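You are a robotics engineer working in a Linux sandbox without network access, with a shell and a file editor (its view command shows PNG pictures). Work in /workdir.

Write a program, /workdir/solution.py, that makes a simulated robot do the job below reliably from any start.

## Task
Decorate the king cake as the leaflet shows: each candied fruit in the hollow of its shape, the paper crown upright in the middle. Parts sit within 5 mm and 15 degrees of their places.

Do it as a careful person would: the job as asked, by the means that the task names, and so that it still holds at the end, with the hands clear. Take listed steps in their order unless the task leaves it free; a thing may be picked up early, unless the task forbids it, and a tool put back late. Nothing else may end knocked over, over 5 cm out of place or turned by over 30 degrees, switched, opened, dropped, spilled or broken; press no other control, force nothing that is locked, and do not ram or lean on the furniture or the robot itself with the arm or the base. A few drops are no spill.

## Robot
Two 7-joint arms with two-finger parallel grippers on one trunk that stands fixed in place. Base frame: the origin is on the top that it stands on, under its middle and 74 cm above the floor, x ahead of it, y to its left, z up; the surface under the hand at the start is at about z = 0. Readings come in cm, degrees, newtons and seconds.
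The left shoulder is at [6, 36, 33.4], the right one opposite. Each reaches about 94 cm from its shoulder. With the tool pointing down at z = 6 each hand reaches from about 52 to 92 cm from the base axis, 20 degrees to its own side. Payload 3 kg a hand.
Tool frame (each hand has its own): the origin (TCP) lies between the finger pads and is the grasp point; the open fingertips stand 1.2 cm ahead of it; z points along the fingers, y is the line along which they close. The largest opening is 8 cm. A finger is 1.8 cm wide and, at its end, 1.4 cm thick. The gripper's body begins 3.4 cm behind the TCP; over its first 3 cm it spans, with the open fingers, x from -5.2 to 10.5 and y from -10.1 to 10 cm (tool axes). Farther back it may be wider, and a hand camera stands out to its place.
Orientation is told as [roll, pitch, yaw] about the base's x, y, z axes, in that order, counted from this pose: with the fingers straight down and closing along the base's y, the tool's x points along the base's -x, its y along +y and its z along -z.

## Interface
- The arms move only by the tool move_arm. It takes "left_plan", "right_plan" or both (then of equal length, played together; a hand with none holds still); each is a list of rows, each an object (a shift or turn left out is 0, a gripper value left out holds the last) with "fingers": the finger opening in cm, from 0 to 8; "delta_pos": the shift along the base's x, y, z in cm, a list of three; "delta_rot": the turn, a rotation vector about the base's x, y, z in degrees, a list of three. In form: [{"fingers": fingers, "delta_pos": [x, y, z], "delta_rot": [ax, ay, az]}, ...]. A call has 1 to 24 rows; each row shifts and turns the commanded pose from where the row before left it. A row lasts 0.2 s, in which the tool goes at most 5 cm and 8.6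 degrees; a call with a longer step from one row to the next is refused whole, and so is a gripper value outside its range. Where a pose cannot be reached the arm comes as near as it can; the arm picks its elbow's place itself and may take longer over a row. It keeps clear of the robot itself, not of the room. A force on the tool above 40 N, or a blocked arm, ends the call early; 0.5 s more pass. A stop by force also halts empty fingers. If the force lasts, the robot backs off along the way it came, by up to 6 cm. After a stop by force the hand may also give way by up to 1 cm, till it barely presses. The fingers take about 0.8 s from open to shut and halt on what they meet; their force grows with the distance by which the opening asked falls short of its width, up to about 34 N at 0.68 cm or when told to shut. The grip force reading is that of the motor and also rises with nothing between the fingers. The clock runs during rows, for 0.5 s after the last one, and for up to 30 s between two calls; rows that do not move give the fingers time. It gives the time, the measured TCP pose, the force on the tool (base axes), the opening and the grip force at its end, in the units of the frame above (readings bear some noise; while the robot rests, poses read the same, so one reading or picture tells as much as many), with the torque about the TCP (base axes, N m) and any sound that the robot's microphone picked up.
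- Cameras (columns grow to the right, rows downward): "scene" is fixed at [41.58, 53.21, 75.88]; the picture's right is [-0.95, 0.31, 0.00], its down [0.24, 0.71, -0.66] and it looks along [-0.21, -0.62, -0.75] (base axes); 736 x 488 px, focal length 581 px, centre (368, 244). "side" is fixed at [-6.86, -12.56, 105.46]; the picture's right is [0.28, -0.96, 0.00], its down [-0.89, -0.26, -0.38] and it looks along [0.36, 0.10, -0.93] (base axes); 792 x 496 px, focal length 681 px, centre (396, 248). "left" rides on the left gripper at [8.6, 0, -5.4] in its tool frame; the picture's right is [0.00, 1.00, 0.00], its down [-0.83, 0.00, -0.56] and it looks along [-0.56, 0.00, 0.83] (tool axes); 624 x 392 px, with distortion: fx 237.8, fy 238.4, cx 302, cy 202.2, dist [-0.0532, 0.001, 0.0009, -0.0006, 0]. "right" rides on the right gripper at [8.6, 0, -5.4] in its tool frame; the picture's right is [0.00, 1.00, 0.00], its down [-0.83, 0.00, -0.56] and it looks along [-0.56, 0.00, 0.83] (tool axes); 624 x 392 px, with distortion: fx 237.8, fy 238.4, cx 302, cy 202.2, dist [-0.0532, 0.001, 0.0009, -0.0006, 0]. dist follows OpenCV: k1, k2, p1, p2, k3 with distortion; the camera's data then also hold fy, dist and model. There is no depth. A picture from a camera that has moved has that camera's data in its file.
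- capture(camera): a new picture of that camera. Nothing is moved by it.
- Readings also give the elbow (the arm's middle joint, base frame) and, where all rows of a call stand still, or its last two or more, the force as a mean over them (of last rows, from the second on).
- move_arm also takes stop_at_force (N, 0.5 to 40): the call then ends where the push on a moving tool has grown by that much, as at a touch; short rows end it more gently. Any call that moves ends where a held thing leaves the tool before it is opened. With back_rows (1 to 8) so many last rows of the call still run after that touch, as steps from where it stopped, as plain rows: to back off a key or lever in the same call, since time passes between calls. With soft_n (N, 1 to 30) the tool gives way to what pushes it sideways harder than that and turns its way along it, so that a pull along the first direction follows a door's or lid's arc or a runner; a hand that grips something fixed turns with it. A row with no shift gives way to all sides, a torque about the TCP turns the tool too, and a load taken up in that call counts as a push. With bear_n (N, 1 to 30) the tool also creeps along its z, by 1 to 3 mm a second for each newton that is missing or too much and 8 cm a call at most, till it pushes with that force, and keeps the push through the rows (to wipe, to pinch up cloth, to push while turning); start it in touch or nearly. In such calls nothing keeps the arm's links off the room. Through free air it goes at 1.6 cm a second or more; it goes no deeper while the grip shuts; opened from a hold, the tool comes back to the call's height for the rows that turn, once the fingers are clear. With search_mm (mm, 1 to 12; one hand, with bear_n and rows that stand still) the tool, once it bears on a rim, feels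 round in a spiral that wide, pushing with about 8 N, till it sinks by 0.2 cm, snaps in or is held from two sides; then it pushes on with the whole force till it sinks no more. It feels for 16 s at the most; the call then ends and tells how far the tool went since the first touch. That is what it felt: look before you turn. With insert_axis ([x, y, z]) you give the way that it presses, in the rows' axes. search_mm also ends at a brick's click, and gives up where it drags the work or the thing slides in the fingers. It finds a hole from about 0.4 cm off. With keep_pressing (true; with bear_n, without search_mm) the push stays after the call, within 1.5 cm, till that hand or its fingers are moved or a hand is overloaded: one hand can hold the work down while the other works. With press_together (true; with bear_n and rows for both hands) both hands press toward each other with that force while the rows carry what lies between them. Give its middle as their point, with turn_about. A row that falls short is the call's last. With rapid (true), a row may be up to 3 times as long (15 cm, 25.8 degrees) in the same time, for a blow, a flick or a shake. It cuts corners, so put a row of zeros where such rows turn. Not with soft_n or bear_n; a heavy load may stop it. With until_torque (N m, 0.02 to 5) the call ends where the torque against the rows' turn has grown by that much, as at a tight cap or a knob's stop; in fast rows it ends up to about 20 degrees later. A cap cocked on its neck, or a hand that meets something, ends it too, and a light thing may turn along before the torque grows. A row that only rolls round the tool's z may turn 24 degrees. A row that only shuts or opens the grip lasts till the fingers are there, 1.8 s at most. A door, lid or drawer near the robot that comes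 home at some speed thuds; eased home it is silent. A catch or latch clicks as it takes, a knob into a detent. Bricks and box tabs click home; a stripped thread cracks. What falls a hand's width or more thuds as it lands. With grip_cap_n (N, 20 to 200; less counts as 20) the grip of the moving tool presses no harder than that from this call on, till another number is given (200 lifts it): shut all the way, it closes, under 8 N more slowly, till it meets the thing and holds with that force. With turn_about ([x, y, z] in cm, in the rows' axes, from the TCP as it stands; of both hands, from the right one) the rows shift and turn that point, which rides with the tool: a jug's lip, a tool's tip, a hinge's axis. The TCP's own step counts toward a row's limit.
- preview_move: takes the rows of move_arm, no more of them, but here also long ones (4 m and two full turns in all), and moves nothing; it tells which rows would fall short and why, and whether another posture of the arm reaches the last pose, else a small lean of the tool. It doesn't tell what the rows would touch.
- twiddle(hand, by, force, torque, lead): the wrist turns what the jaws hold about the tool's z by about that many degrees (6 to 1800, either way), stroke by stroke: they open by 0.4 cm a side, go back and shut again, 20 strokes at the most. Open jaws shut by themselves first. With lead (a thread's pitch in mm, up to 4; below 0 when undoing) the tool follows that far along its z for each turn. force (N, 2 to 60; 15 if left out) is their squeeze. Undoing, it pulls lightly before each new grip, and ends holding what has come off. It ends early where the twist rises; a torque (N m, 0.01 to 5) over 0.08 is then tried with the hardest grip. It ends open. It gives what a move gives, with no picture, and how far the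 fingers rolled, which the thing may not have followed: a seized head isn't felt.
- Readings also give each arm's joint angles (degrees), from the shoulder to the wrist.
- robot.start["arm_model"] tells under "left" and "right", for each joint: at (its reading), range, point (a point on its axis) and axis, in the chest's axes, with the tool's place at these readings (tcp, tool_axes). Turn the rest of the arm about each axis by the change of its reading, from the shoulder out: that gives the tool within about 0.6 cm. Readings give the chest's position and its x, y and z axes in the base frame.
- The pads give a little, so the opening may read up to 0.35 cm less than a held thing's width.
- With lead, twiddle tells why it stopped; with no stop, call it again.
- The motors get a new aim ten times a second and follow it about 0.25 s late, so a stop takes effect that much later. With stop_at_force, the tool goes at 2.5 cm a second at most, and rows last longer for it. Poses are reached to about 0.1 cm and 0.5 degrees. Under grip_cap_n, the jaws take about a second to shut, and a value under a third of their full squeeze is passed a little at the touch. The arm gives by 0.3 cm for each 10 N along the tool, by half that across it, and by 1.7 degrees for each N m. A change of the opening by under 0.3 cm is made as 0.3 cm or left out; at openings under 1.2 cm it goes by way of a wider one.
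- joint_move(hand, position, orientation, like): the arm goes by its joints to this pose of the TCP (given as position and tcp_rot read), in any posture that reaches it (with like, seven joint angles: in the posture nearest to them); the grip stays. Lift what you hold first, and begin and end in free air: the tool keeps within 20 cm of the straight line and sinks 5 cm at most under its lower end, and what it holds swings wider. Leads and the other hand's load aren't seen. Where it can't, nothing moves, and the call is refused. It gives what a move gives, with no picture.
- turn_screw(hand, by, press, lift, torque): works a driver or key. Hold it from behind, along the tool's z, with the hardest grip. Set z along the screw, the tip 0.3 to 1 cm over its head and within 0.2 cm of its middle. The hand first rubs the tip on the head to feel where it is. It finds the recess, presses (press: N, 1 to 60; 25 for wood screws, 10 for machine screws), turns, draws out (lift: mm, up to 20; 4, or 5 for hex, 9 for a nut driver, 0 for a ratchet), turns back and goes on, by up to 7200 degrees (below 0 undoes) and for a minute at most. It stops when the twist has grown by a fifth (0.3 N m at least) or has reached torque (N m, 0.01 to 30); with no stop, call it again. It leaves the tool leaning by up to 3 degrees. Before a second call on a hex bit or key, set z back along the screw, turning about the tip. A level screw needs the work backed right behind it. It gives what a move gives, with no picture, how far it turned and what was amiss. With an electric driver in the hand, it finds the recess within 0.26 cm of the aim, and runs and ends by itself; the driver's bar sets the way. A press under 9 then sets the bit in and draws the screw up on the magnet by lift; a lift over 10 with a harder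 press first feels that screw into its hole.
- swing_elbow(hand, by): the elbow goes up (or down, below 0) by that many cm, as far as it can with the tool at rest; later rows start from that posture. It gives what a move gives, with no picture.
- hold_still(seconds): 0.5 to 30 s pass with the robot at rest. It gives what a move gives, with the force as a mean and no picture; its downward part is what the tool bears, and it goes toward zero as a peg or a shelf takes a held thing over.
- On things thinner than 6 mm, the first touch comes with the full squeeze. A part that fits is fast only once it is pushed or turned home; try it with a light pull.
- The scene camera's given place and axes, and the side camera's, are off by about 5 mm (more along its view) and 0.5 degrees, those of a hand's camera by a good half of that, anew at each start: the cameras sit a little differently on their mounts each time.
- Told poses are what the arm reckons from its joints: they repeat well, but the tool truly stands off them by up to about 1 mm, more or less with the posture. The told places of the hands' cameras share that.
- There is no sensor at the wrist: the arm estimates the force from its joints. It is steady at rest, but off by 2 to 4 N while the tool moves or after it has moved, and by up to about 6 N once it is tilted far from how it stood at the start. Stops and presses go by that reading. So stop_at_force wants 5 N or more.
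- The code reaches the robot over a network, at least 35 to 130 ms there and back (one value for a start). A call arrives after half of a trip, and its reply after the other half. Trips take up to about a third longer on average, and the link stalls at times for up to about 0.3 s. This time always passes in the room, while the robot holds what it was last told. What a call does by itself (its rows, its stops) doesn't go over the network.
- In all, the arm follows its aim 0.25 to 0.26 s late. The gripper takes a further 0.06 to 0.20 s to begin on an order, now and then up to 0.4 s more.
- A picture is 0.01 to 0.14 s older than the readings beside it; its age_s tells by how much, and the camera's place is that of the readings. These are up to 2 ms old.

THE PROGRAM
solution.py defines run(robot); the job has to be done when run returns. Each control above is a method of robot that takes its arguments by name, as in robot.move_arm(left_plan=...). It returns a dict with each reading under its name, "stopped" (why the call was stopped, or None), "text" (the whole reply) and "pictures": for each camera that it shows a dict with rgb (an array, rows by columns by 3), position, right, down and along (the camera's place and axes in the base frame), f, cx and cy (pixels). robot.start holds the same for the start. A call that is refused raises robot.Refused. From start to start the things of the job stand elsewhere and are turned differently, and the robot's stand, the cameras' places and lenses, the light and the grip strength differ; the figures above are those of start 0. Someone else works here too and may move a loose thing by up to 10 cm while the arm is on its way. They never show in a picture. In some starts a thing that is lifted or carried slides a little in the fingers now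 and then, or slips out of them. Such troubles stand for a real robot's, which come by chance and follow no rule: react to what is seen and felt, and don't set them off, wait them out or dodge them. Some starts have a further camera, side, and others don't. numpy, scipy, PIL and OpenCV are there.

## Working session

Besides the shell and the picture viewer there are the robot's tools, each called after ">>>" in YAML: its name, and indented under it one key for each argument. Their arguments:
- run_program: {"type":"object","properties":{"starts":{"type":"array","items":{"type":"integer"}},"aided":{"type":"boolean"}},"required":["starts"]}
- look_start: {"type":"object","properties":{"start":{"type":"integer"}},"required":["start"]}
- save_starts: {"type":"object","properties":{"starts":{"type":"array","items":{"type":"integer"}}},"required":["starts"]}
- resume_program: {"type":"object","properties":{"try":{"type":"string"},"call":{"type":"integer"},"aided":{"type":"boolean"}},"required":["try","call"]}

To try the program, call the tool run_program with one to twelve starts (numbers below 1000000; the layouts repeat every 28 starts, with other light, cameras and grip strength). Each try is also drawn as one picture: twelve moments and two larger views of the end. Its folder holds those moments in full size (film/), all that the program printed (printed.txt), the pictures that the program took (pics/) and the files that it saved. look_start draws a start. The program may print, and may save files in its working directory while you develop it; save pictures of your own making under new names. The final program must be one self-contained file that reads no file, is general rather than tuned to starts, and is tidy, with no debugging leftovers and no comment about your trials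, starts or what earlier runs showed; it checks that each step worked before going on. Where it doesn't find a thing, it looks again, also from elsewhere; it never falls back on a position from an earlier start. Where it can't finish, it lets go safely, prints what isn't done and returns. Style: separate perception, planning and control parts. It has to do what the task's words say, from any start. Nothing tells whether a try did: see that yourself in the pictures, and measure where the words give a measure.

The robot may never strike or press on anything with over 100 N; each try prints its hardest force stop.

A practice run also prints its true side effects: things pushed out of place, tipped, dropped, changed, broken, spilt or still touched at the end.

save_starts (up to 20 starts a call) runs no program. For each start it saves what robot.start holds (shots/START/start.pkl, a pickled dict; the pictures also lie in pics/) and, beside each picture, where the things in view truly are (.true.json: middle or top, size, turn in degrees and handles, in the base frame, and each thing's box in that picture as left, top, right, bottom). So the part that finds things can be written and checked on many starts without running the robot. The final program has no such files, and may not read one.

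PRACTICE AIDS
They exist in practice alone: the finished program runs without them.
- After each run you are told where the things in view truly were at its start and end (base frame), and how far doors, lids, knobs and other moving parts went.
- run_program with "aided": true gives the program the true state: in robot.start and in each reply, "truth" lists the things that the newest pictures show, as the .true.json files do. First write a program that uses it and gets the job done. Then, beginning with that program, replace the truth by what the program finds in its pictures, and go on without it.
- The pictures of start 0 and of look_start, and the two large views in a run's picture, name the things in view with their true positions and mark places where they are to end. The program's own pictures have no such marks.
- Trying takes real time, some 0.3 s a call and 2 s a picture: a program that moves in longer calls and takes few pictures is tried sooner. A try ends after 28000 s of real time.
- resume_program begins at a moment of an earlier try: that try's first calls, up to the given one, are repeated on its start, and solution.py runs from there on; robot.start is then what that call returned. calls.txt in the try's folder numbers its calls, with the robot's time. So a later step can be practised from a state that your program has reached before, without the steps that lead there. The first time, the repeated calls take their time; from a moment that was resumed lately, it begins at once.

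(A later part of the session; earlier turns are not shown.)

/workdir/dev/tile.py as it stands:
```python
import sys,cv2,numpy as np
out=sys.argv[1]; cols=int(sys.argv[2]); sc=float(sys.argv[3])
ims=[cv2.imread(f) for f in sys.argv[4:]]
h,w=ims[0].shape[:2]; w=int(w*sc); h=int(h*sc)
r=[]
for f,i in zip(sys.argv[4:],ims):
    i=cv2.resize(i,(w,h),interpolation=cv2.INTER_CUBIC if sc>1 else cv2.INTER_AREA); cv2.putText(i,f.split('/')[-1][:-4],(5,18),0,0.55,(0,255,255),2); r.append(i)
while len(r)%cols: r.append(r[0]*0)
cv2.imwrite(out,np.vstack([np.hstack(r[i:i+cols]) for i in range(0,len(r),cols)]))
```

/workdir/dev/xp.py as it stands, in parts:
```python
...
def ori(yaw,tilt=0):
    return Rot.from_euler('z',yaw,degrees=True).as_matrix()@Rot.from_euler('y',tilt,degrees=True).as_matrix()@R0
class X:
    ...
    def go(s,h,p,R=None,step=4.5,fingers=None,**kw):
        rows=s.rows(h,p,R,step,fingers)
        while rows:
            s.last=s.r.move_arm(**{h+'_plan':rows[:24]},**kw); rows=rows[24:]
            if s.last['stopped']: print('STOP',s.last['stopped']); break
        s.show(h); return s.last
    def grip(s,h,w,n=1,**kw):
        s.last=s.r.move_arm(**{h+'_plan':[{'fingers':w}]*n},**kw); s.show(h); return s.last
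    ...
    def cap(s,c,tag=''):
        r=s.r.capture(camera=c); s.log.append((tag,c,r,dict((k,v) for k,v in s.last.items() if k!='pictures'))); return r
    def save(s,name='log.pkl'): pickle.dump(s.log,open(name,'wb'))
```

View /workdir/dev/t.png

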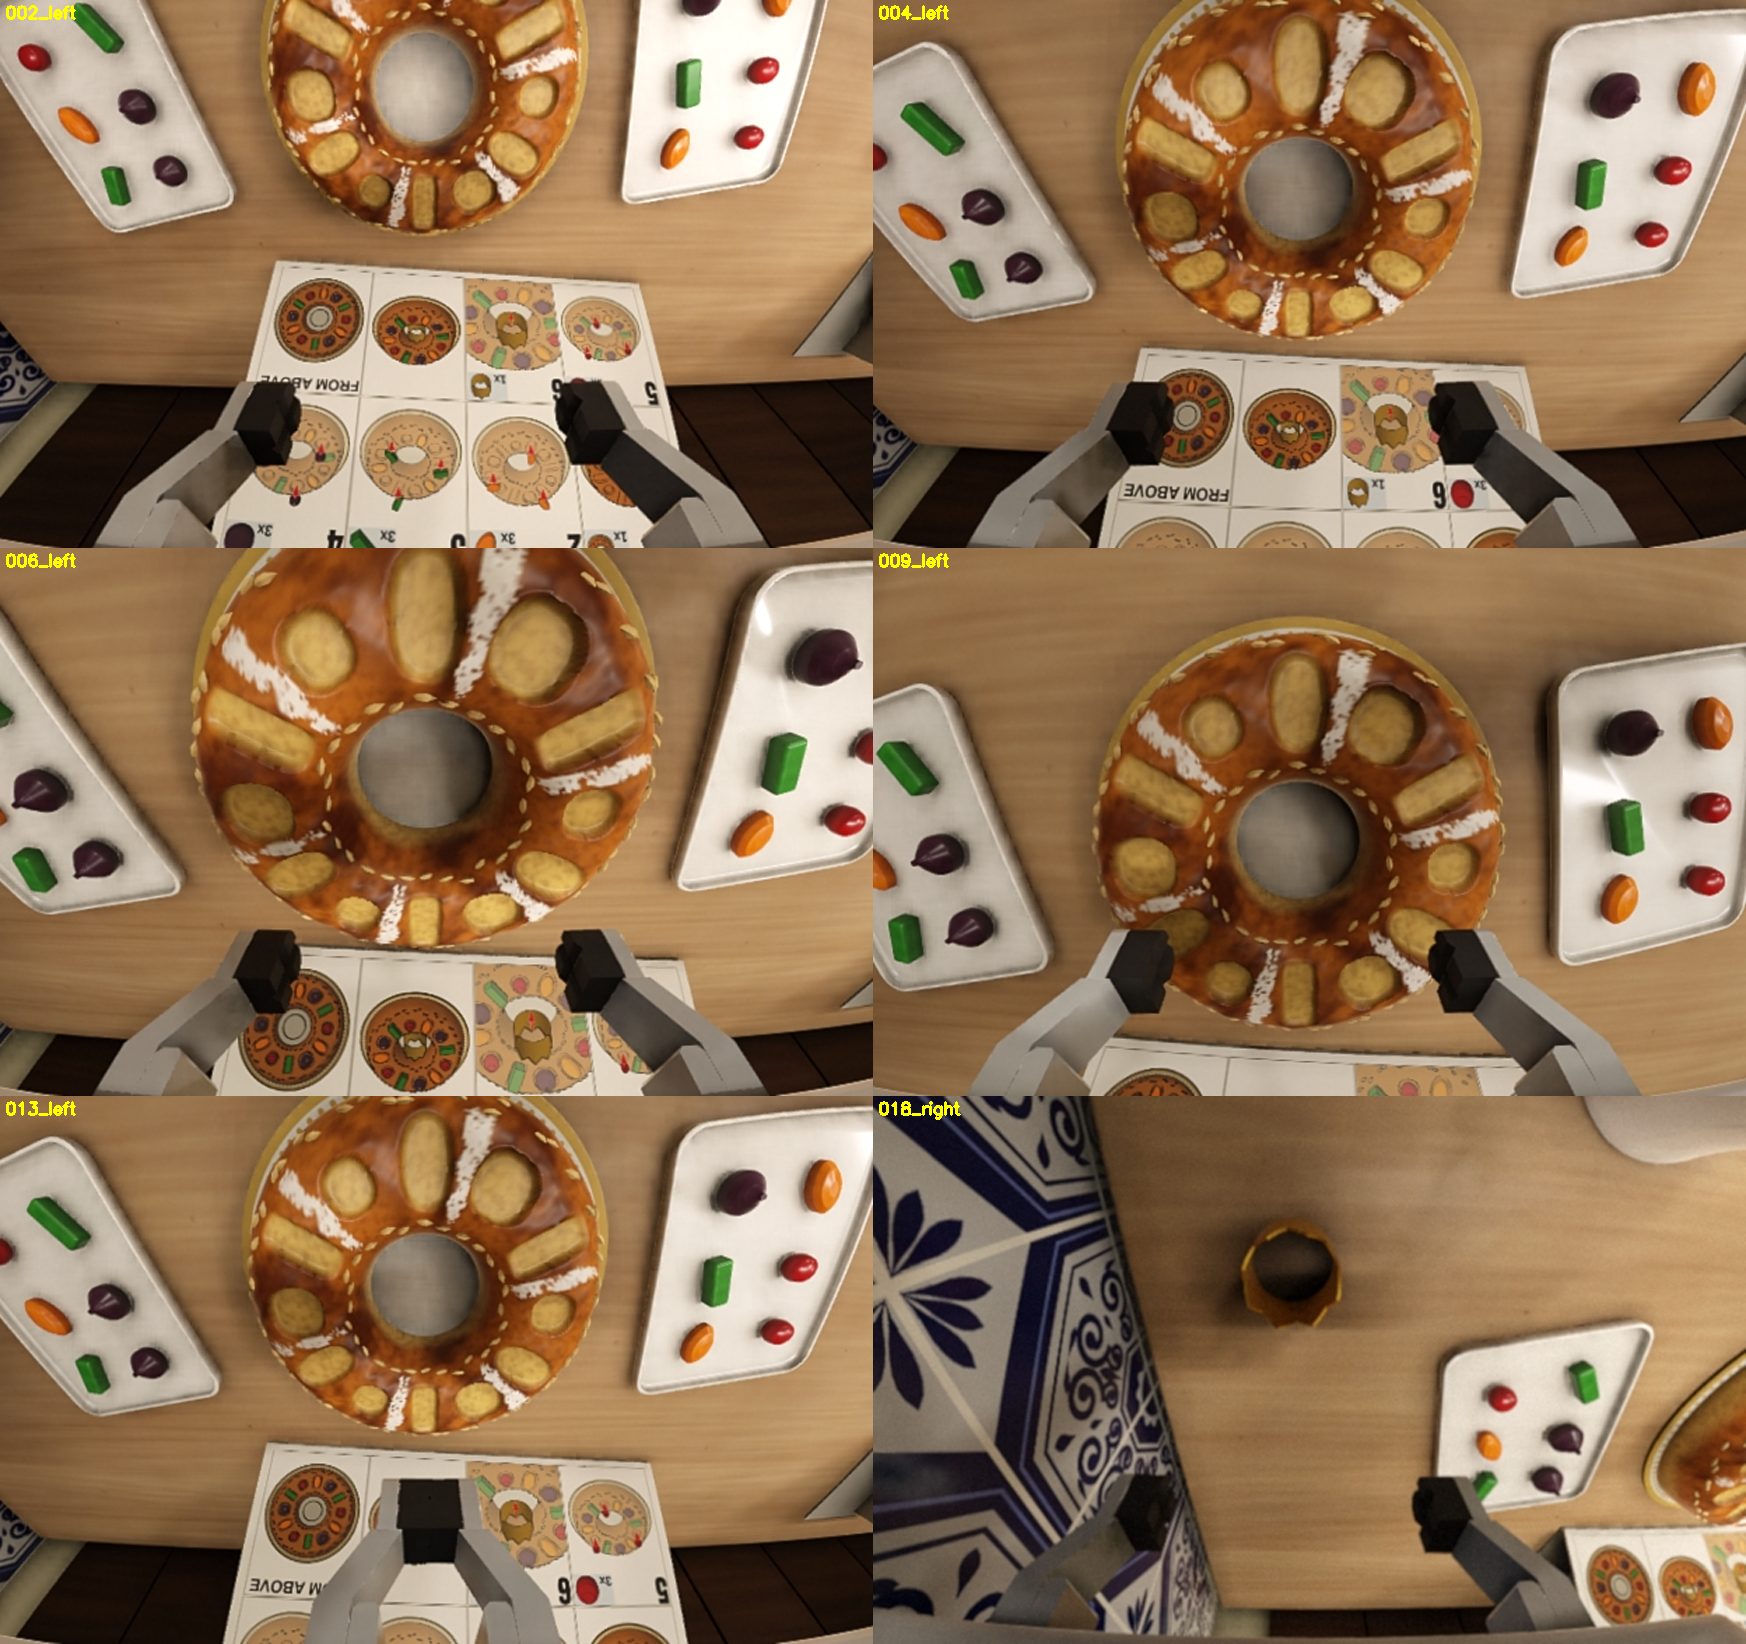

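```bash
cd /workdir; cat > dev/cam.py <<'E'
import numpy as np, cv2, json
def load(path):
    d=json.load(open(path[:-4]+'.json')); d['rgb']=cv2.imread(path)[:,:,::-1].copy(); return d
def proj(c,P):
    P=np.asarray(P,float); d=P-np.array(c['position'])
    z=d@np.array(c['along']); x=d@np.array(c['right'])/z; y=d@np.array(c['down'])/z
    if 'dist' in c:
        k1,k2,p1,p2,k3=c['dist']; r2=x*x+y*y; f=1+k1*r2+k2*r2*r2+k3*r2**3
        x,y=x*f+2*p1*x*y+p2*(r2+2*x*x), y*f+p1*(r2+2*y*y)+2*p2*x*y
    return np.stack([c['cx']+c['f']*x,c['cy']+c.get('fy',c['f'])*y],-1)
def rect(c,cx,cy,z,half,ppc):
    n=int(2*half*ppc); g=(np.arange(n)+0.5)/ppc-half
    X,Y=np.meshgrid(cx-g,cy-g,indexing='ij')
    uv=proj(c,np.stack([X,Y,np.full_like(X,z)],-1)).astype(np.float32)
    return cv2.remap(c['rgb'],uv[...,0],uv[...,1],cv2.INTER_CUBIC)
def rays(c,uv):
    K=np.array([[c['f'],0,c['cx']],[0,c.get('fy',c['f']),c['cy']],[0,0,1.]])
    n=cv2.undistortPointsIter(np.array(uv,float).reshape(-1,1,2),K,np.array(c.get('dist',[0]*5),float),None,None,(3,40,1e-9)).reshape(-1,2)
    return n[:,:1]*np.array(c['right'])+n[:,1:]*np.array(c['down'])+np.array(c['along'])
def onz(c,uv,z):
    r=rays(c,uv); p=np.array(c['position']); return p+r*((z-p[2])/r[:,2:])
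E
python3 - <<'E'
import sys; sys.path.insert(0,'dev')
from cam import *
P='runs/003_start0/pics/'
ims=[]
for f in ['004_left','006_left','009_left','011_left']:
    c=load(P+f+'.png'); im=rect(c,33.7,-8,5.0,13,32).copy()
    for k in range(12):
        a=np.radians(30*k)
        for r in (6,7,8,9,10):
            cv2.circle(im,(int((13-r*np.sin(a))*32),int((13-r*np.cos(a))*32)),2,(0,0,255),-1)
    ims.append(im)
cv2.imwrite('dev/t.png',np.vstack([np.hstack(ims[:2]),np.hstack(ims[2:])])[:,:,::-1])
E
```

```text
(no output)
```

View /workdir/dev/t.png

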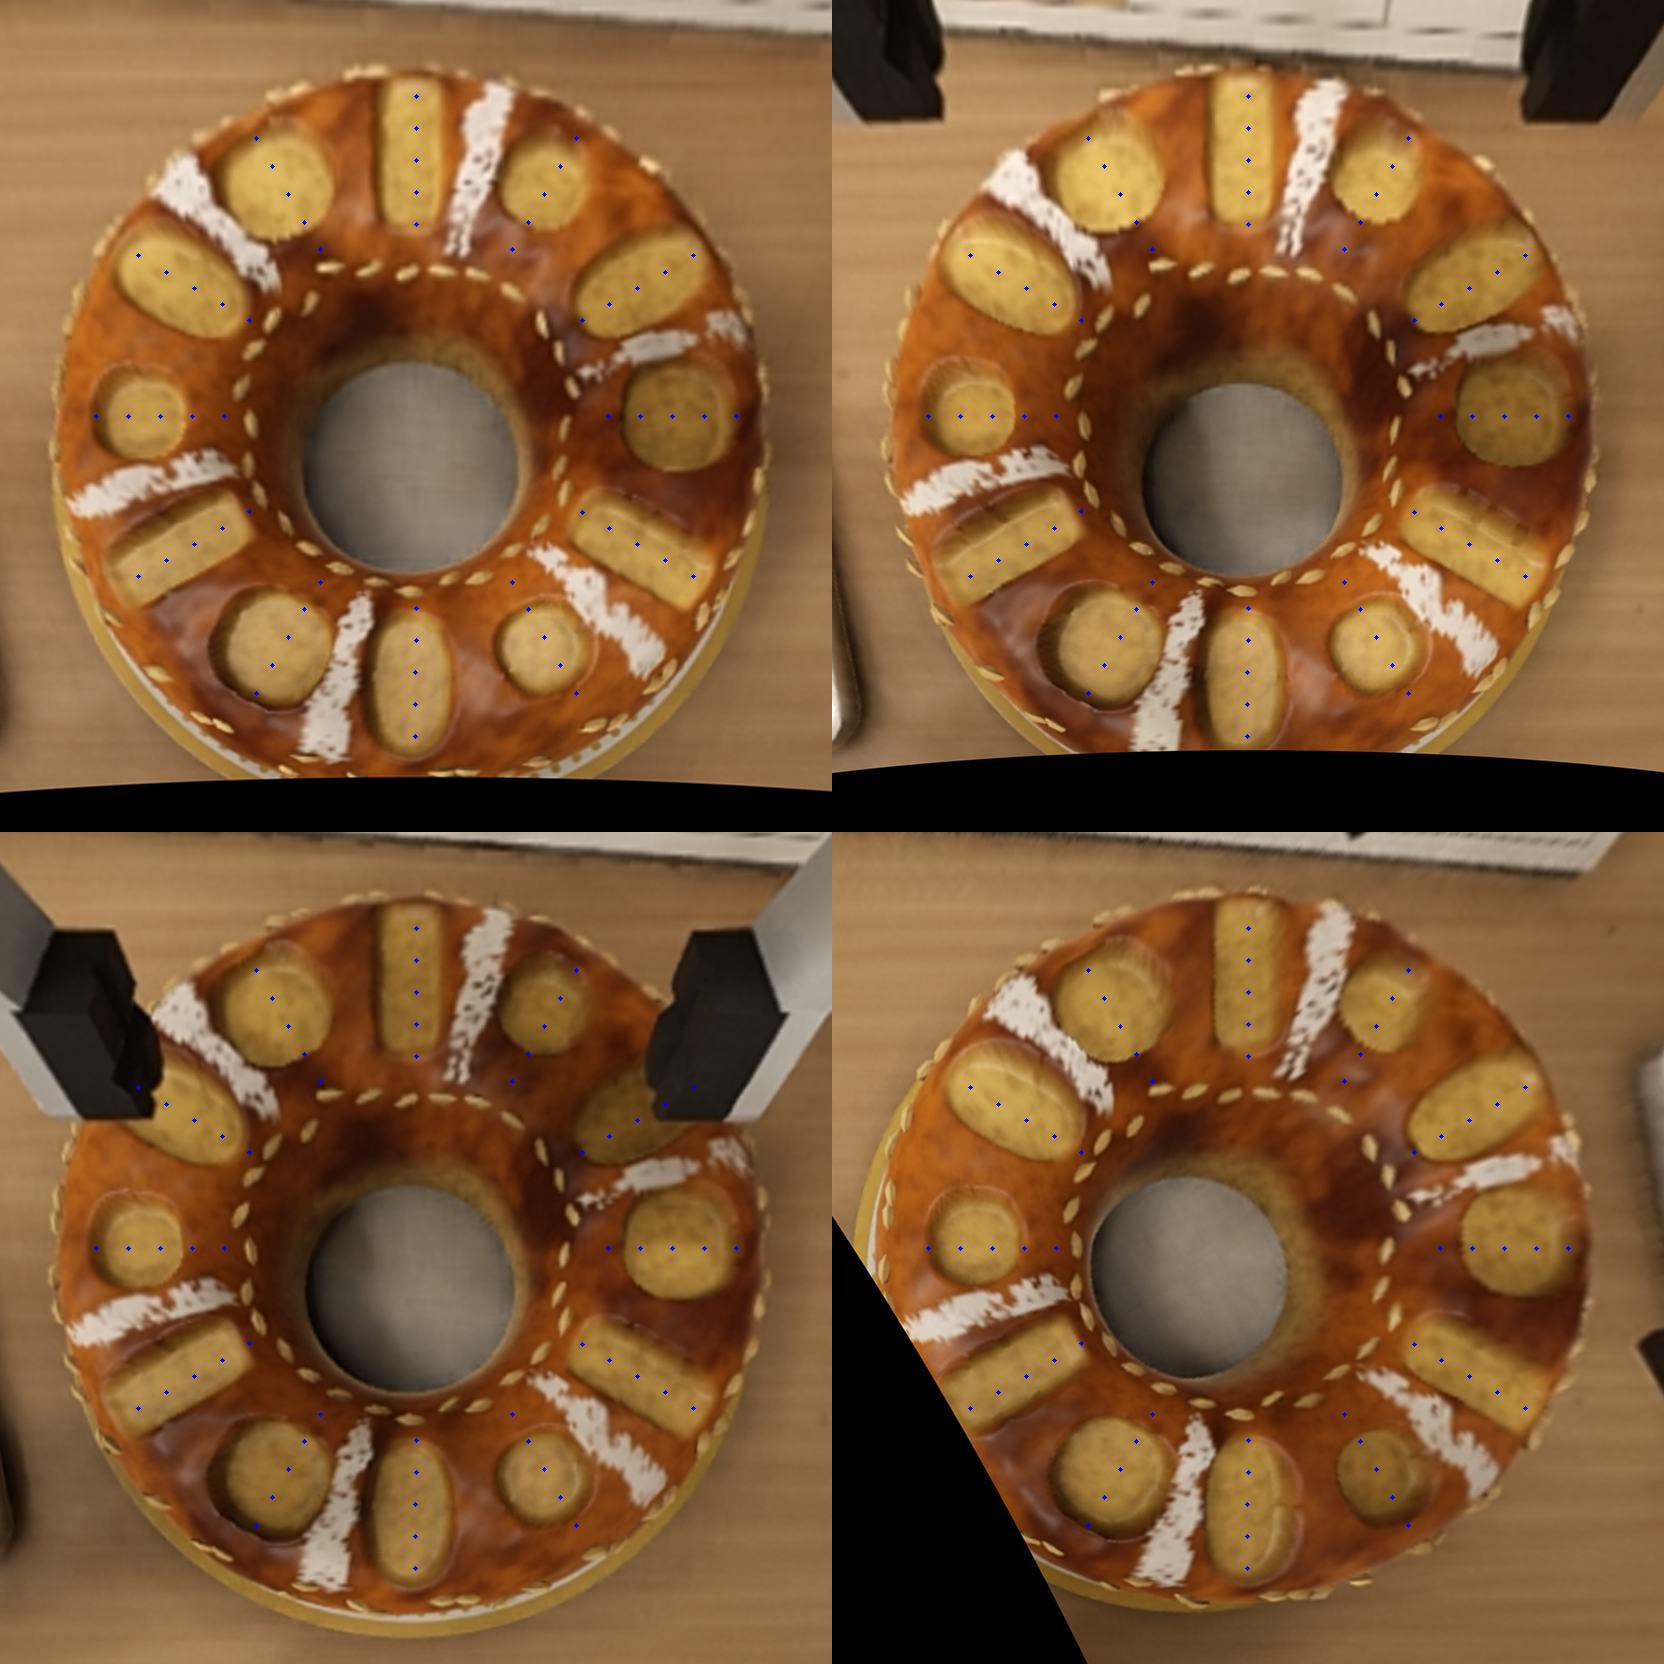

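```bash
cd /workdir; cat > solution.py <<'E'
import sys; sys.path.insert(0,'/workdir/dev')
from xp import *
def near(x,p):
    t=[t for t in x.last['truth'] if 'candied' in t['name'] or 'crown' in t['name']]
    t=min(t,key=lambda t:np.linalg.norm(np.array(t['centre'][:2])-p[:2])); return (t['name'],t['centre'],t['yaw'],t['tilt'],t['foot_top_z'], {k:v for k,v in t.items() if k not in('name','centre','yaw','tilt','foot_top_z','size')})
def run(robot):
    x=X(robot); C=np.array([33.7,-8]); h='left'
    jobs=[((37.9,15.2),-4,2.0,60,0),((32.5,14.2),21,1.4,0,1),((26.4,13.0),0,2.8,30,2),((36.5,21.8),0,2.2,-30,3)]
    x.go(h,[38,15,25])
    for p,yaw,w,a,mode in jobs:
        print('----',p,mode)
        x.go(h,[*p,9],ori(yaw),fingers=w+1.4); x.cap(h,'hover')
        x.go(h,[*p,2.0],step=2); x.cap(h,'down')
        if mode==0:
            for o in (2.6,2.3,2.0,1.7): x.grip(h,o,2)
        elif mode==1: x.grip(h,0,1,grip_cap_n=20); x.grip(h,0,3)
        elif mode==2: x.grip(h,0,1,grip_cap_n=200); x.grip(h,0,3)
        else:
            for o in (2.5,2.15): x.grip(h,o,2)
        x.cap(h,'grip'); print(near(x,np.array(p)))
        x.go(h,[*p,11],step=2.5); x.cap(h,'lift'); print(near(x,np.array(p)))
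        t=C+8.4*np.array([np.cos(np.radians(a)),np.sin(np.radians(a))])
        x.go(h,[*t,11],ori(a)); x.cap(h,'over'); print(t,near(x,t))
        x.go(h,[*t,7.3],step=1.5); x.cap(h,'low'); print(near(x,t))
        x.go(h,[*t,7.0],step=1.5); print(near(x,t))
        x.grip(h,w+0.8,2); x.cap(h,'open');print(near(x,t))
        x.go(h,[*t,12],step=2); x.cap(h,'done'); print(near(x,t))
    x.save()
E
```

```text
(no output)
```

>>> run_program:
  starts: [0]
  aided: true

```text
start 0: the program ran to its end; ended at 64 s after 75 calls; force stops 0; side effects: rei fig2 broken; picture: runs/004_start0/film.png
truly, at the start (base frame, cm): candied orange middle [25.5, 19.3, 1.2], turned 29.0 degrees; candied cherry middle [29.9, -40.5, 1.4], turned -3.0 degrees; candied pumpkin strip middle [32.5, 14.2, 1.1], turned 21.0 degrees; candied fig middle [40.0, -31.9, 1.8], turned -13.0 degrees; candied orange middle [35.6, -39.4, 1.2], turned 33.0 degrees; candied cherry middle [36.5, 21.8, 1.4], turned 31.0 degrees; candied pumpkin strip middle [28.4, -33.9, 1.1], turned 35.0 degrees; candied fig middle [26.4, 13.0, 1.8], turned -3.0 degrees; candied orange middle [37.9, 15.2, 1.2], turned -4.0 degrees; candied cherry middle [31.1, 20.4, 1.4], turned 11.0 degrees; candied pumpkin strip middle [41.3, -38.3, 1.1], turned -11.0 degrees; candied fig middle [34.3, -32.8, 1.8], turned 28.0 degrees; paper crown middle [19.9, -57.4, 2.0], turned 5.0 degrees; leaflet middle [61.4, -4.1, 13.3], turned -94.0 degrees; king cake middle [33.7, -8.0, 2.8], turned -90.0 degrees; fruit dish middle [34.7, -36.1, 0.6], turned -78.0 degrees
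truly, at the end (base frame, cm): candied orange middle [25.5, 19.3, 1.2], turned 29.0 degrees; candied cherry middle [29.9, -40.5, 1.4], turned -3.0 degrees; candied pumpkin strip middle [38.5, 17.5, 1.1], turned 21.0 degrees; candied fig middle [40.0, -31.9, 1.8], turned -13.0 degrees; candied orange middle [35.6, -39.4, 1.2], turned 33.0 degrees; candied cherry middle [41.0, -12.2, 5.8], turned 1.0 degrees; candied pumpkin strip middle [28.4, -33.9, 1.1], turned 35.0 degrees; candied fig middle [41.0, -3.7, 6.2], turned 25.0 degrees; candied orange middle [37.9, -0.7, 5.6], turned 59.0 degrees; candied cherry middle [31.1, 20.4, 1.4], turned 11.0 degrees; candied pumpkin strip middle [41.3, -38.3, 1.1], turned -11.0 degrees; candied fig middle [34.3, -32.8, 1.8], turned 28.0 degrees; paper crown middle [19.9, -57.4, 2.0], turned 5.0 degrees; king cake middle [33.7, -8.0, 2.8], turned -90.0 degrees; leaflet middle [61.4, -4.1, 13.3], turned -94.0 degrees; fruit dish middle [34.7, -36.1, 0.6], turned -78.0 degrees
[]
('candied fig', [41.0, -3.8, 7.1], 26.0, 0, [5.7, 8.5], {})
left 46.0 [40.93, -3.71, 7.04] [-0.2, 0.0, 29.9] F [2.0, 1.0, -0.6] open 1.48 34.0 q [40.6, 24.0, 7.4, 131.1, -7.0, 25.1, 83.6] None []
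('candied fig', [40.9, -3.7, 6.9], 26.0, 0, [5.5, 8.3], {})
left 47.2 [40.93, -3.71, 7.04] [-0.2, 0.0, 29.9] F [2.0, 1.1, -0.5] open 3.61 0.0 q [40.6, 24.0, 7.4, 131.1, -7.0, 25.1, 83.5] None []
('candied fig', [41.0, -3.7, 6.2], 25.0, 0, [4.8, 7.6], {})
left 48.5 [40.97, -3.77, 12.04] [-0.2, 0.0, 29.9] F [1.2, 0.9, -3.4] open 3.61 0.1 q [39.6, 17.2, 8.8, 131.7, -5.0, 31.2, 82.1] None []
('candied fig', [41.0, -3.7, 6.2], 25.0, 0, [4.8, 7.6], {})
---- (36.5, 21.8) 3
left 50.6 [36.49, 21.81, 8.95] [0.2, -0.1, -0.1] F [1.5, -1.8, -2.4] open 3.61 0.1 q [20.8, -0.7, 4.1, 167.2, -0.8, 13.4, 25.6] None []
left 52.1 [36.47, 21.77, 1.93] [0.3, 0.0, 0.0] F [0.9, 1.4, 0.4] open 3.61 0.0 q [24.5, 17.2, -1.2, 163.6, -7.8, -0.7, 31.0] None []
left 53.7 [36.47, 21.77, 1.95] [0.3, -0.1, 0.0] F [0.9, 1.3, 0.3] open 2.51 0.0 q [24.5, 17.1, -1.3, 163.6, -7.7, -0.7, 31.0] None []
left 54.7 [36.47, 21.77, 1.95] [0.3, -0.1, 0.0] F [1.0, 1.2, 0.4] open 2.2 0.1 q [24.5, 17.1, -1.3, 163.6, -7.7, -0.7, 31.0] None []
('candied cherry', [36.5, 21.8, 1.4], 31.0, 0, [0.4, 2.3], {})
left 56.2 [36.53, 21.82, 11.08] [0.2, -0.1, 0.0] F [1.5, -0.7, -4.5] open 2.2 0.4 q [19.5, -5.8, 5.9, 167.6, 1.1, 18.2, 24.3] None []
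('candied cherry', [36.5, 21.8, 10.5], 31.0, 0, [9.5, 11.4], {})
left 58.7 [41.04, -12.24, 10.92] [0.1, 0.1, -30.3] F [0.6, 1.7, -1.9] open 2.2 0.3 q [37.2, 28.1, 16.9, 116.9, -13.2, 36.9, 32.6] None []
[ 40.97461339 -12.2       ] ('candied cherry', [41.0, -12.2, 10.3], 1.0, 0, [9.4, 11.3], {})
left 60.0 [41.01, -12.2, 7.34] [0.0, 0.0, -30.2] F [0.0, 3.0, -0.2] open 2.2 0.3 q [38.4, 32.3, 15.3, 116.5, -15.0, 33.1, 33.8] None []
('candied cherry', [41.0, -12.2, 6.7], 1.0, 0, [5.8, 7.7], {})
left 60.9 [40.99, -12.17, 6.95] [0.0, 0.0, -30.2] F [-0.1, 1.6, -0.2] open 2.2 0.2 q [38.5, 32.7, 15.2, 116.4, -15.2, 32.7, 34.0] None []
('candied cherry', [41.0, -12.2, 6.3], 1.0, 0, [5.4, 7.3], {})
left 62.2 [40.99, -12.17, 6.95] [0.0, 0.0, -30.2] F [0.0, 1.6, -0.1] open 3.0 0.1 q [38.5, 32.7, 15.2, 116.4, -15.2, 32.7, 34.0] None []
('candied cherry', [41.0, -12.2, 5.8], 1.0, 0, [4.8, 6.7], {})
left 63.5 [40.98, -12.19, 12.02] [0.0, 0.0, -30.2] F [0.3, 1.8, -3.6] open 3.0 0.2 q [36.9, 26.6, 17.3, 117.3, -12.5, 37.7, 32.2] None []
('candied cherry', [41.0, -12.2, 5.8], 1.0, 0, [4.8, 6.7], {})
```

```bash
cd /workdir; head -72 runs/004_start0/printed.txt | sed -e 's/ q \[.*//' | cut -c1-160; ls runs/004_start0/pics/*.png | tr '\n' ' ' | sed 's#runs/004_start0/pics/##g'
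```

```text
left 1.6 [38.0, 15.03, 24.98] [-0.3, -0.2, 0.1] F [1.7, 0.0, -0.7] open 8.02 0.0
---- (37.9, 15.2) 0
left 3.0 [37.91, 15.16, 8.98] [0.1, 0.2, -3.8] F [1.8, 0.2, -0.3] open 3.38 0.0
left 4.5 [37.89, 15.13, 1.91] [0.1, 0.2, -3.9] F [1.4, 0.5, -1.7] open 3.38 0.1
left 5.9 [37.89, 15.14, 1.93] [0.1, 0.1, -3.9] F [1.5, 0.5, -1.9] open 2.58 0.1
left 6.9 [37.9, 15.17, 1.99] [0.1, 0.1, -3.9] F [2.1, 0.5, -1.9] open 2.28 0.1
left 7.9 [37.9, 15.17, 1.99] [0.1, 0.1, -3.9] F [2.1, 0.4, -1.7] open 2.01 0.6
left 9.1 [37.9, 15.17, 1.99] [0.1, 0.1, -3.9] F [2.2, 0.4, -1.8] open 1.86 9.3
('candied orange', [37.9, 15.2, 1.2], -4.0, 0, [0.4, 1.9], {})
left 10.7 [37.88, 15.23, 11.02] [0.1, 0.1, -3.9] F [0.1, 2.3, -2.4] open 1.86 9.1
('candied orange', [37.9, 15.2, 10.2], -4.0, 0, [9.4, 10.9], {})
left 13.0 [37.91, -0.69, 10.93] [0.4, 0.2, 60.0] F [0.7, 1.4, -0.4] open 1.86 8.7
[37.9        -0.72538661] ('candied orange', [37.9, -0.7, 10.1], 60.0, 0, [9.3, 10.9], {})
left 14.3 [37.94, -0.73, 7.37] [0.3, 0.3, 59.8] F [-0.3, 1.9, -1.6] open 1.86 9.1
('candied orange', [37.9, -0.7, 6.6], 60.0, 0, [5.8, 7.3], {})
left 15.2 [37.97, -0.71, 6.95] [0.3, 0.3, 59.8] F [0.5, 1.5, -1.0] open 1.86 9.4
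('candied orange', [37.9, -0.7, 6.1], 60.0, 0, [5.4, 6.9], {})
left 16.5 [37.84, -0.69, 6.97] [0.3, 0.3, 59.8] F [0.8, 1.3, -1.7] open 2.77 0.0
('candied orange', [37.9, -0.7, 5.6], 59.0, 0, [4.8, 6.3], {})
left 17.8 [37.95, -0.69, 12.06] [0.3, 0.3, 59.8] F [1.1, -1.1, -2.7] open 2.77 0.1
('candied orange', [37.9, -0.7, 5.6], 59.0, 0, [4.8, 6.3], {})
---- (32.5, 14.2) 1
left 19.5 [32.43, 14.14, 8.98] [-0.5, -0.2, 20.7] F [0.5, 0.5, -0.7] open 2.77 0.2
left 21.1 [32.52, 14.16, 1.97] [-0.3, -0.1, 20.9] F [0.9, 1.0, 0.1] open 2.77 0.1
left 22.8 [32.52, 14.16, 1.98] [-0.3, -0.2, 20.9] F [0.8, 1.0, -0.1] open 0.0 25.5
left 24.0 [32.52, 14.16, 1.99] [-0.3, -0.2, 20.9] F [0.9, 1.0, -0.1] open 0.0 25.4
('candied fig', [26.4, 13.0, 1.8], -3.0, 0, [0.4, 3.2], {})
left 25.6 [32.48, 14.25, 10.92] [-0.3, -0.2, 20.9] F [0.6, -0.6, -1.3] open 0.0 26.0
('candied fig', [26.4, 13.0, 1.8], -3.0, 0, [0.4, 3.2], {})
left 27.5 [42.12, -8.05, 10.97] [0.3, 0.2, 0.3] F [2.9, 2.4, -2.7] open 0.0 25.2
[42.1 -8. ] ('candied orange', [37.9, -0.7, 5.6], 59.0, 0, [4.8, 6.3], {})
left 28.8 [42.11, -7.99, 7.39] [0.1, 0.1, 0.4] F [-0.3, 1.3, -1.3] open 0.0 25.8
('candied orange', [37.9, -0.7, 5.6], 59.0, 0, [4.8, 6.3], {})
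left 29.8 [42.07, -7.98, 7.0] [0.1, 0.1, 0.4] F [0.0, 1.2, -0.2] open 0.0 25.0
('candied orange', [37.9, -0.7, 5.6], 59.0, 0, [4.8, 6.3], {})
left 31.0 [42.07, -7.98, 7.0] [0.1, 0.1, 0.4] F [0.0, 1.2, -0.2] open 2.2 0.0
('candied orange', [37.9, -0.7, 5.6], 59.0, 0, [4.8, 6.3], {})
left 32.3 [42.07, -7.98, 11.97] [0.1, 0.1, 0.4] F [-0.1, 0.4, -1.9] open 2.2 0.0
('candied orange', [37.9, -0.7, 5.6], 59.0, 0, [4.8, 6.3], {})
---- (26.4, 13.0) 2
left 35.0 [26.52, 12.85, 9.0] [-0.1, -0.1, -0.1] F [0.9, 0.6, -1.2] open 4.22 0.0
left 36.7 [26.37, 13.07, 1.98] [-0.1, 0.0, -0.1] F [2.1, 1.7, -0.8] open 4.22 0.1
left 38.3 [26.37, 13.07, 1.99] [-0.1, -0.1, -0.1] F [2.0, 1.7, -0.9] open 1.56 33.4
left 39.5 [26.37, 13.07, 1.99] [-0.1, -0.1, -0.1] F [2.0, 1.7, -0.8] open 1.48 33.5
('candied fig', [26.4, 13.1, 1.8], -4.0, 0, [0.4, 3.2], {})
left 41.0 [26.42, 13.04, 11.03] [-0.1, -0.1, -0.1] F [0.0, 1.4, -2.3] open 1.48 33.9
('candied fig', [26.4, 13.0, 10.9], -4.0, 0, [9.5, 12.3], {})
left 42.8 [40.92, -3.83, 10.96] [-0.2, 0.0, 29.9] F [0.8, 1.9, -1.9] open 1.48 34.1
[40.97461339 -3.8       ] ('candied fig', [40.9, -3.8, 10.8], 26.0, 0, [9.3, 12.2], {})
left 44.3 [41.0, -3.85, 7.25] [-0.2, 0.0, 29.9] F [1.3, 1.4, -0.4] open 1.48 33.4
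('candied fig', [41.0, -3.8, 7.1], 26.0, 0, [5.7, 8.5], {})
left 46.0 [40.93, -3.71, 7.04] [-0.2, 0.0, 29.9] F [2.0, 1.0, -0.6] open 1.48 34.0
('candied fig', [40.9, -3.7, 6.9], 26.0, 0, [5.5, 8.3], {})
left 47.2 [40.93, -3.71, 7.04] [-0.2, 0.0, 29.9] F [2.0, 1.1, -0.5] open 3.61 0.0
('candied fig', [41.0, -3.7, 6.2], 25.0, 0, [4.8, 7.6], {})
left 48.5 [40.97, -3.77, 12.04] [-0.2, 0.0, 29.9] F [1.2, 0.9, -3.4] open 3.61 0.1
('candied fig', [41.0, -3.7, 6.2], 25.0, 0, [4.8, 7.6], {})
---- (36.5, 21.8) 3
left 50.6 [36.49, 21.81, 8.95] [0.2, -0.1, -0.1] F [1.5, -1.8, -2.4] open 3.61 0.1
left 52.1 [36.47, 21.77, 1.93] [0.3, 0.0, 0.0] F [0.9, 1.4, 0.4] open 3.61 0.0
left 53.7 [36.47, 21.77, 1.95] [0.3, -0.1, 0.0] F [0.9, 1.3, 0.3] open 2.51 0.0
left 54.7 [36.47, 21.77, 1.95] [0.3, -0.1, 0.0] F [1.0, 1.2, 0.4] open 2.2 0.1
('candied cherry', [36.5, 21.8, 1.4], 31.0, 0, [0.4, 2.3], {})
left 56.2 [36.53, 21.82, 11.08] [0.2, -0.1, 0.0] F [1.5, -0.7, -4.5] open 2.2 0.4
('candied cherry', [36.5, 21.8, 10.5], 31.0, 0, [9.5, 11.4], {})
left 58.7 [41.04, -12.24, 10.92] [0.1, 0.1, -30.3] F [0.6, 1.7, -1.9] open 2.2 0.3
[ 40.97461339 -12.2       ] ('candied cherry', [41.0, -12.2, 10.3], 1.0, 0, [9.4, 11.3], {})
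left 60.0 [41.01, -12.2, 7.34] [0.0, 0.0, -30.2] F [0.0, 3.0, -0.2] open 2.2 0.3
('candied cherry', [41.0, -12.2, 6.7], 1.0, 0, [5.8, 7.7], {})
left 60.9 [40.99, -12.17, 6.95] [0.0, 0.0, -30.2] F [-0.1, 1.6, -0.2] open 2.2 0.2
('candied cherry', [41.0, -12.2, 6.3], 1.0, 0, [5.4, 7.3], {})
left 62.2 [40.99, -12.17, 6.95] [0.0, 0.0, -30.2] F [0.0, 1.6, -0.1] open 3.0 0.1
000_left.png 000_right.png 000_scene.png 000_side.png 003_left.png 005_left.png 011_left.png 013_left.png 016_left.png 018_left.png 021_left.png 023_left.png 026_left.png 028_left.png 031_left.png 034_left.png 036_left.png 038_left.png 042_left.png 044_left.png 046_left.png 049_left.png 052_left.png 054_left.png 057_left.png 059_left.png 062_left.png 065_left.png 067_left.png 069_left.png 073_left.png 075_left.png 078_left.png 080_left.png 083_left.png 085_left.png 
```

```bash
cd /workdir; P=runs/004_start0/pics; python3 dev/tile.py dev/t.png 3 1.0 $P/003_left.png $P/005_left.png $P/013_left.png $P/016_left.png $P/018_left.png $P/023_left.png $P/026_left.png $P/049_left.png $P/057_left.png $P/069_left.png $P/080_left.png $P/085_left.png
```

```text
(no output)
```

View /workdir/dev/t.png

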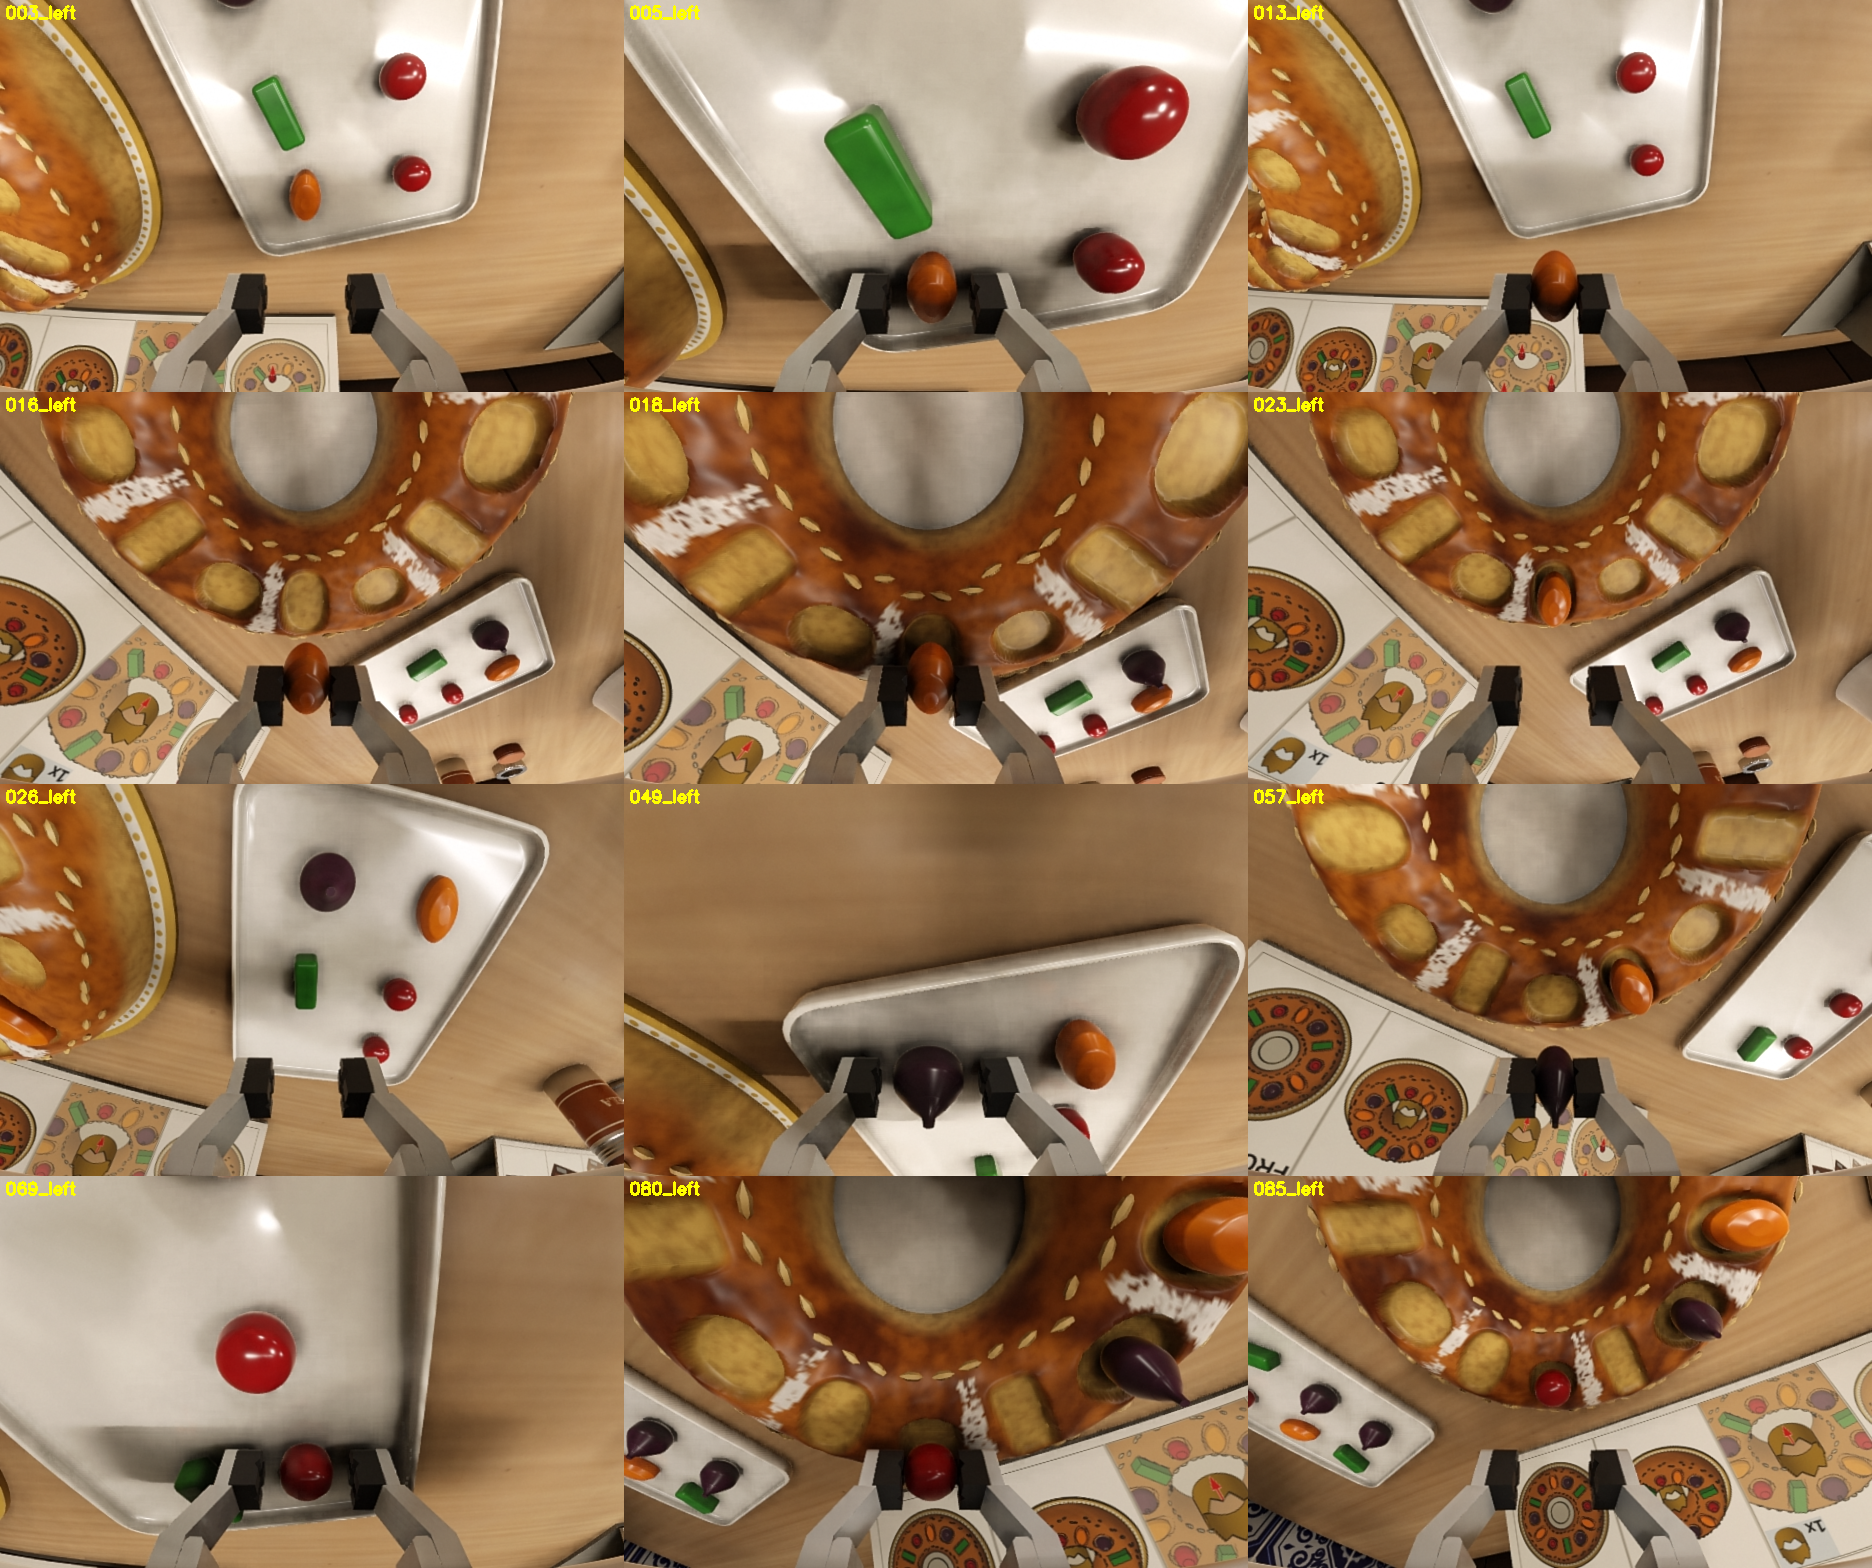

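```bash
cd /workdir; cat > solution.py <<'E'
import sys; sys.path.insert(0,'/workdir/dev')
from xp import *
def crown(x):
    t=[t for t in x.last['truth'] if 'crown' in t['name']]
    return (t[0]['centre'],t[0]['size'],t[0]['yaw'],t[0]['tilt'],t[0]['foot_top_z']) if t else None
def run(robot):
    x=X(robot); h='right'
    c=np.array(crown(x)[0]); yaw0=crown(x)[2]; p=c[:2]
    mode={39.9:'in',49.7:'out',50.6:'pinch'}[c[0]]; print(mode)
    x.go(h,[p[0],p[1],30]); x.go(h,[*p,12]); x.cap(h,'a'); x.go(h,[*p,7]); x.cap(h,'a')
    if mode=='in':
        x.grip(h,1.3); x.go(h,[*p,2.5],step=1.5); x.cap(h,'b')
        for o in (1.7,2.0,2.3,2.6,2.9,3.2):
            x.grip(h,o,2); x.cap(h,'g'); print(crown(x))
            if x.last[h+'_grip_force']>3: break
    if mode=='out':
        x.grip(h,7); x.go(h,[*p,3.2],step=1.5); x.cap(h,'b')
        for o in (6.1,5.75,5.4,5.05):
            x.grip(h,o,2); x.cap(h,'g'); print(crown(x))
            if x.last[h+'_grip_force']>3: break
    if mode=='pinch':
        p=p+[0,2.7]; x.go(h,[*p,7]); x.grip(h,1.6); x.go(h,[*p,3.0],step=1.5); x.cap(h,'b')
        for o in (0.6,0.3,0.0):
            x.grip(h,o,2); x.cap(h,'g'); print(crown(x))
            if x.last[h+'_grip_force']>3: break
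    x.go(h,[*p,9],step=1.5); x.cap(h,'l'); print(crown(x))
    x.go(h,[p[0]-4,p[1]+3,9],ori(30)); x.cap(h,'l'); print(crown(x))
    x.save()
E
```

```text
(no output)
```

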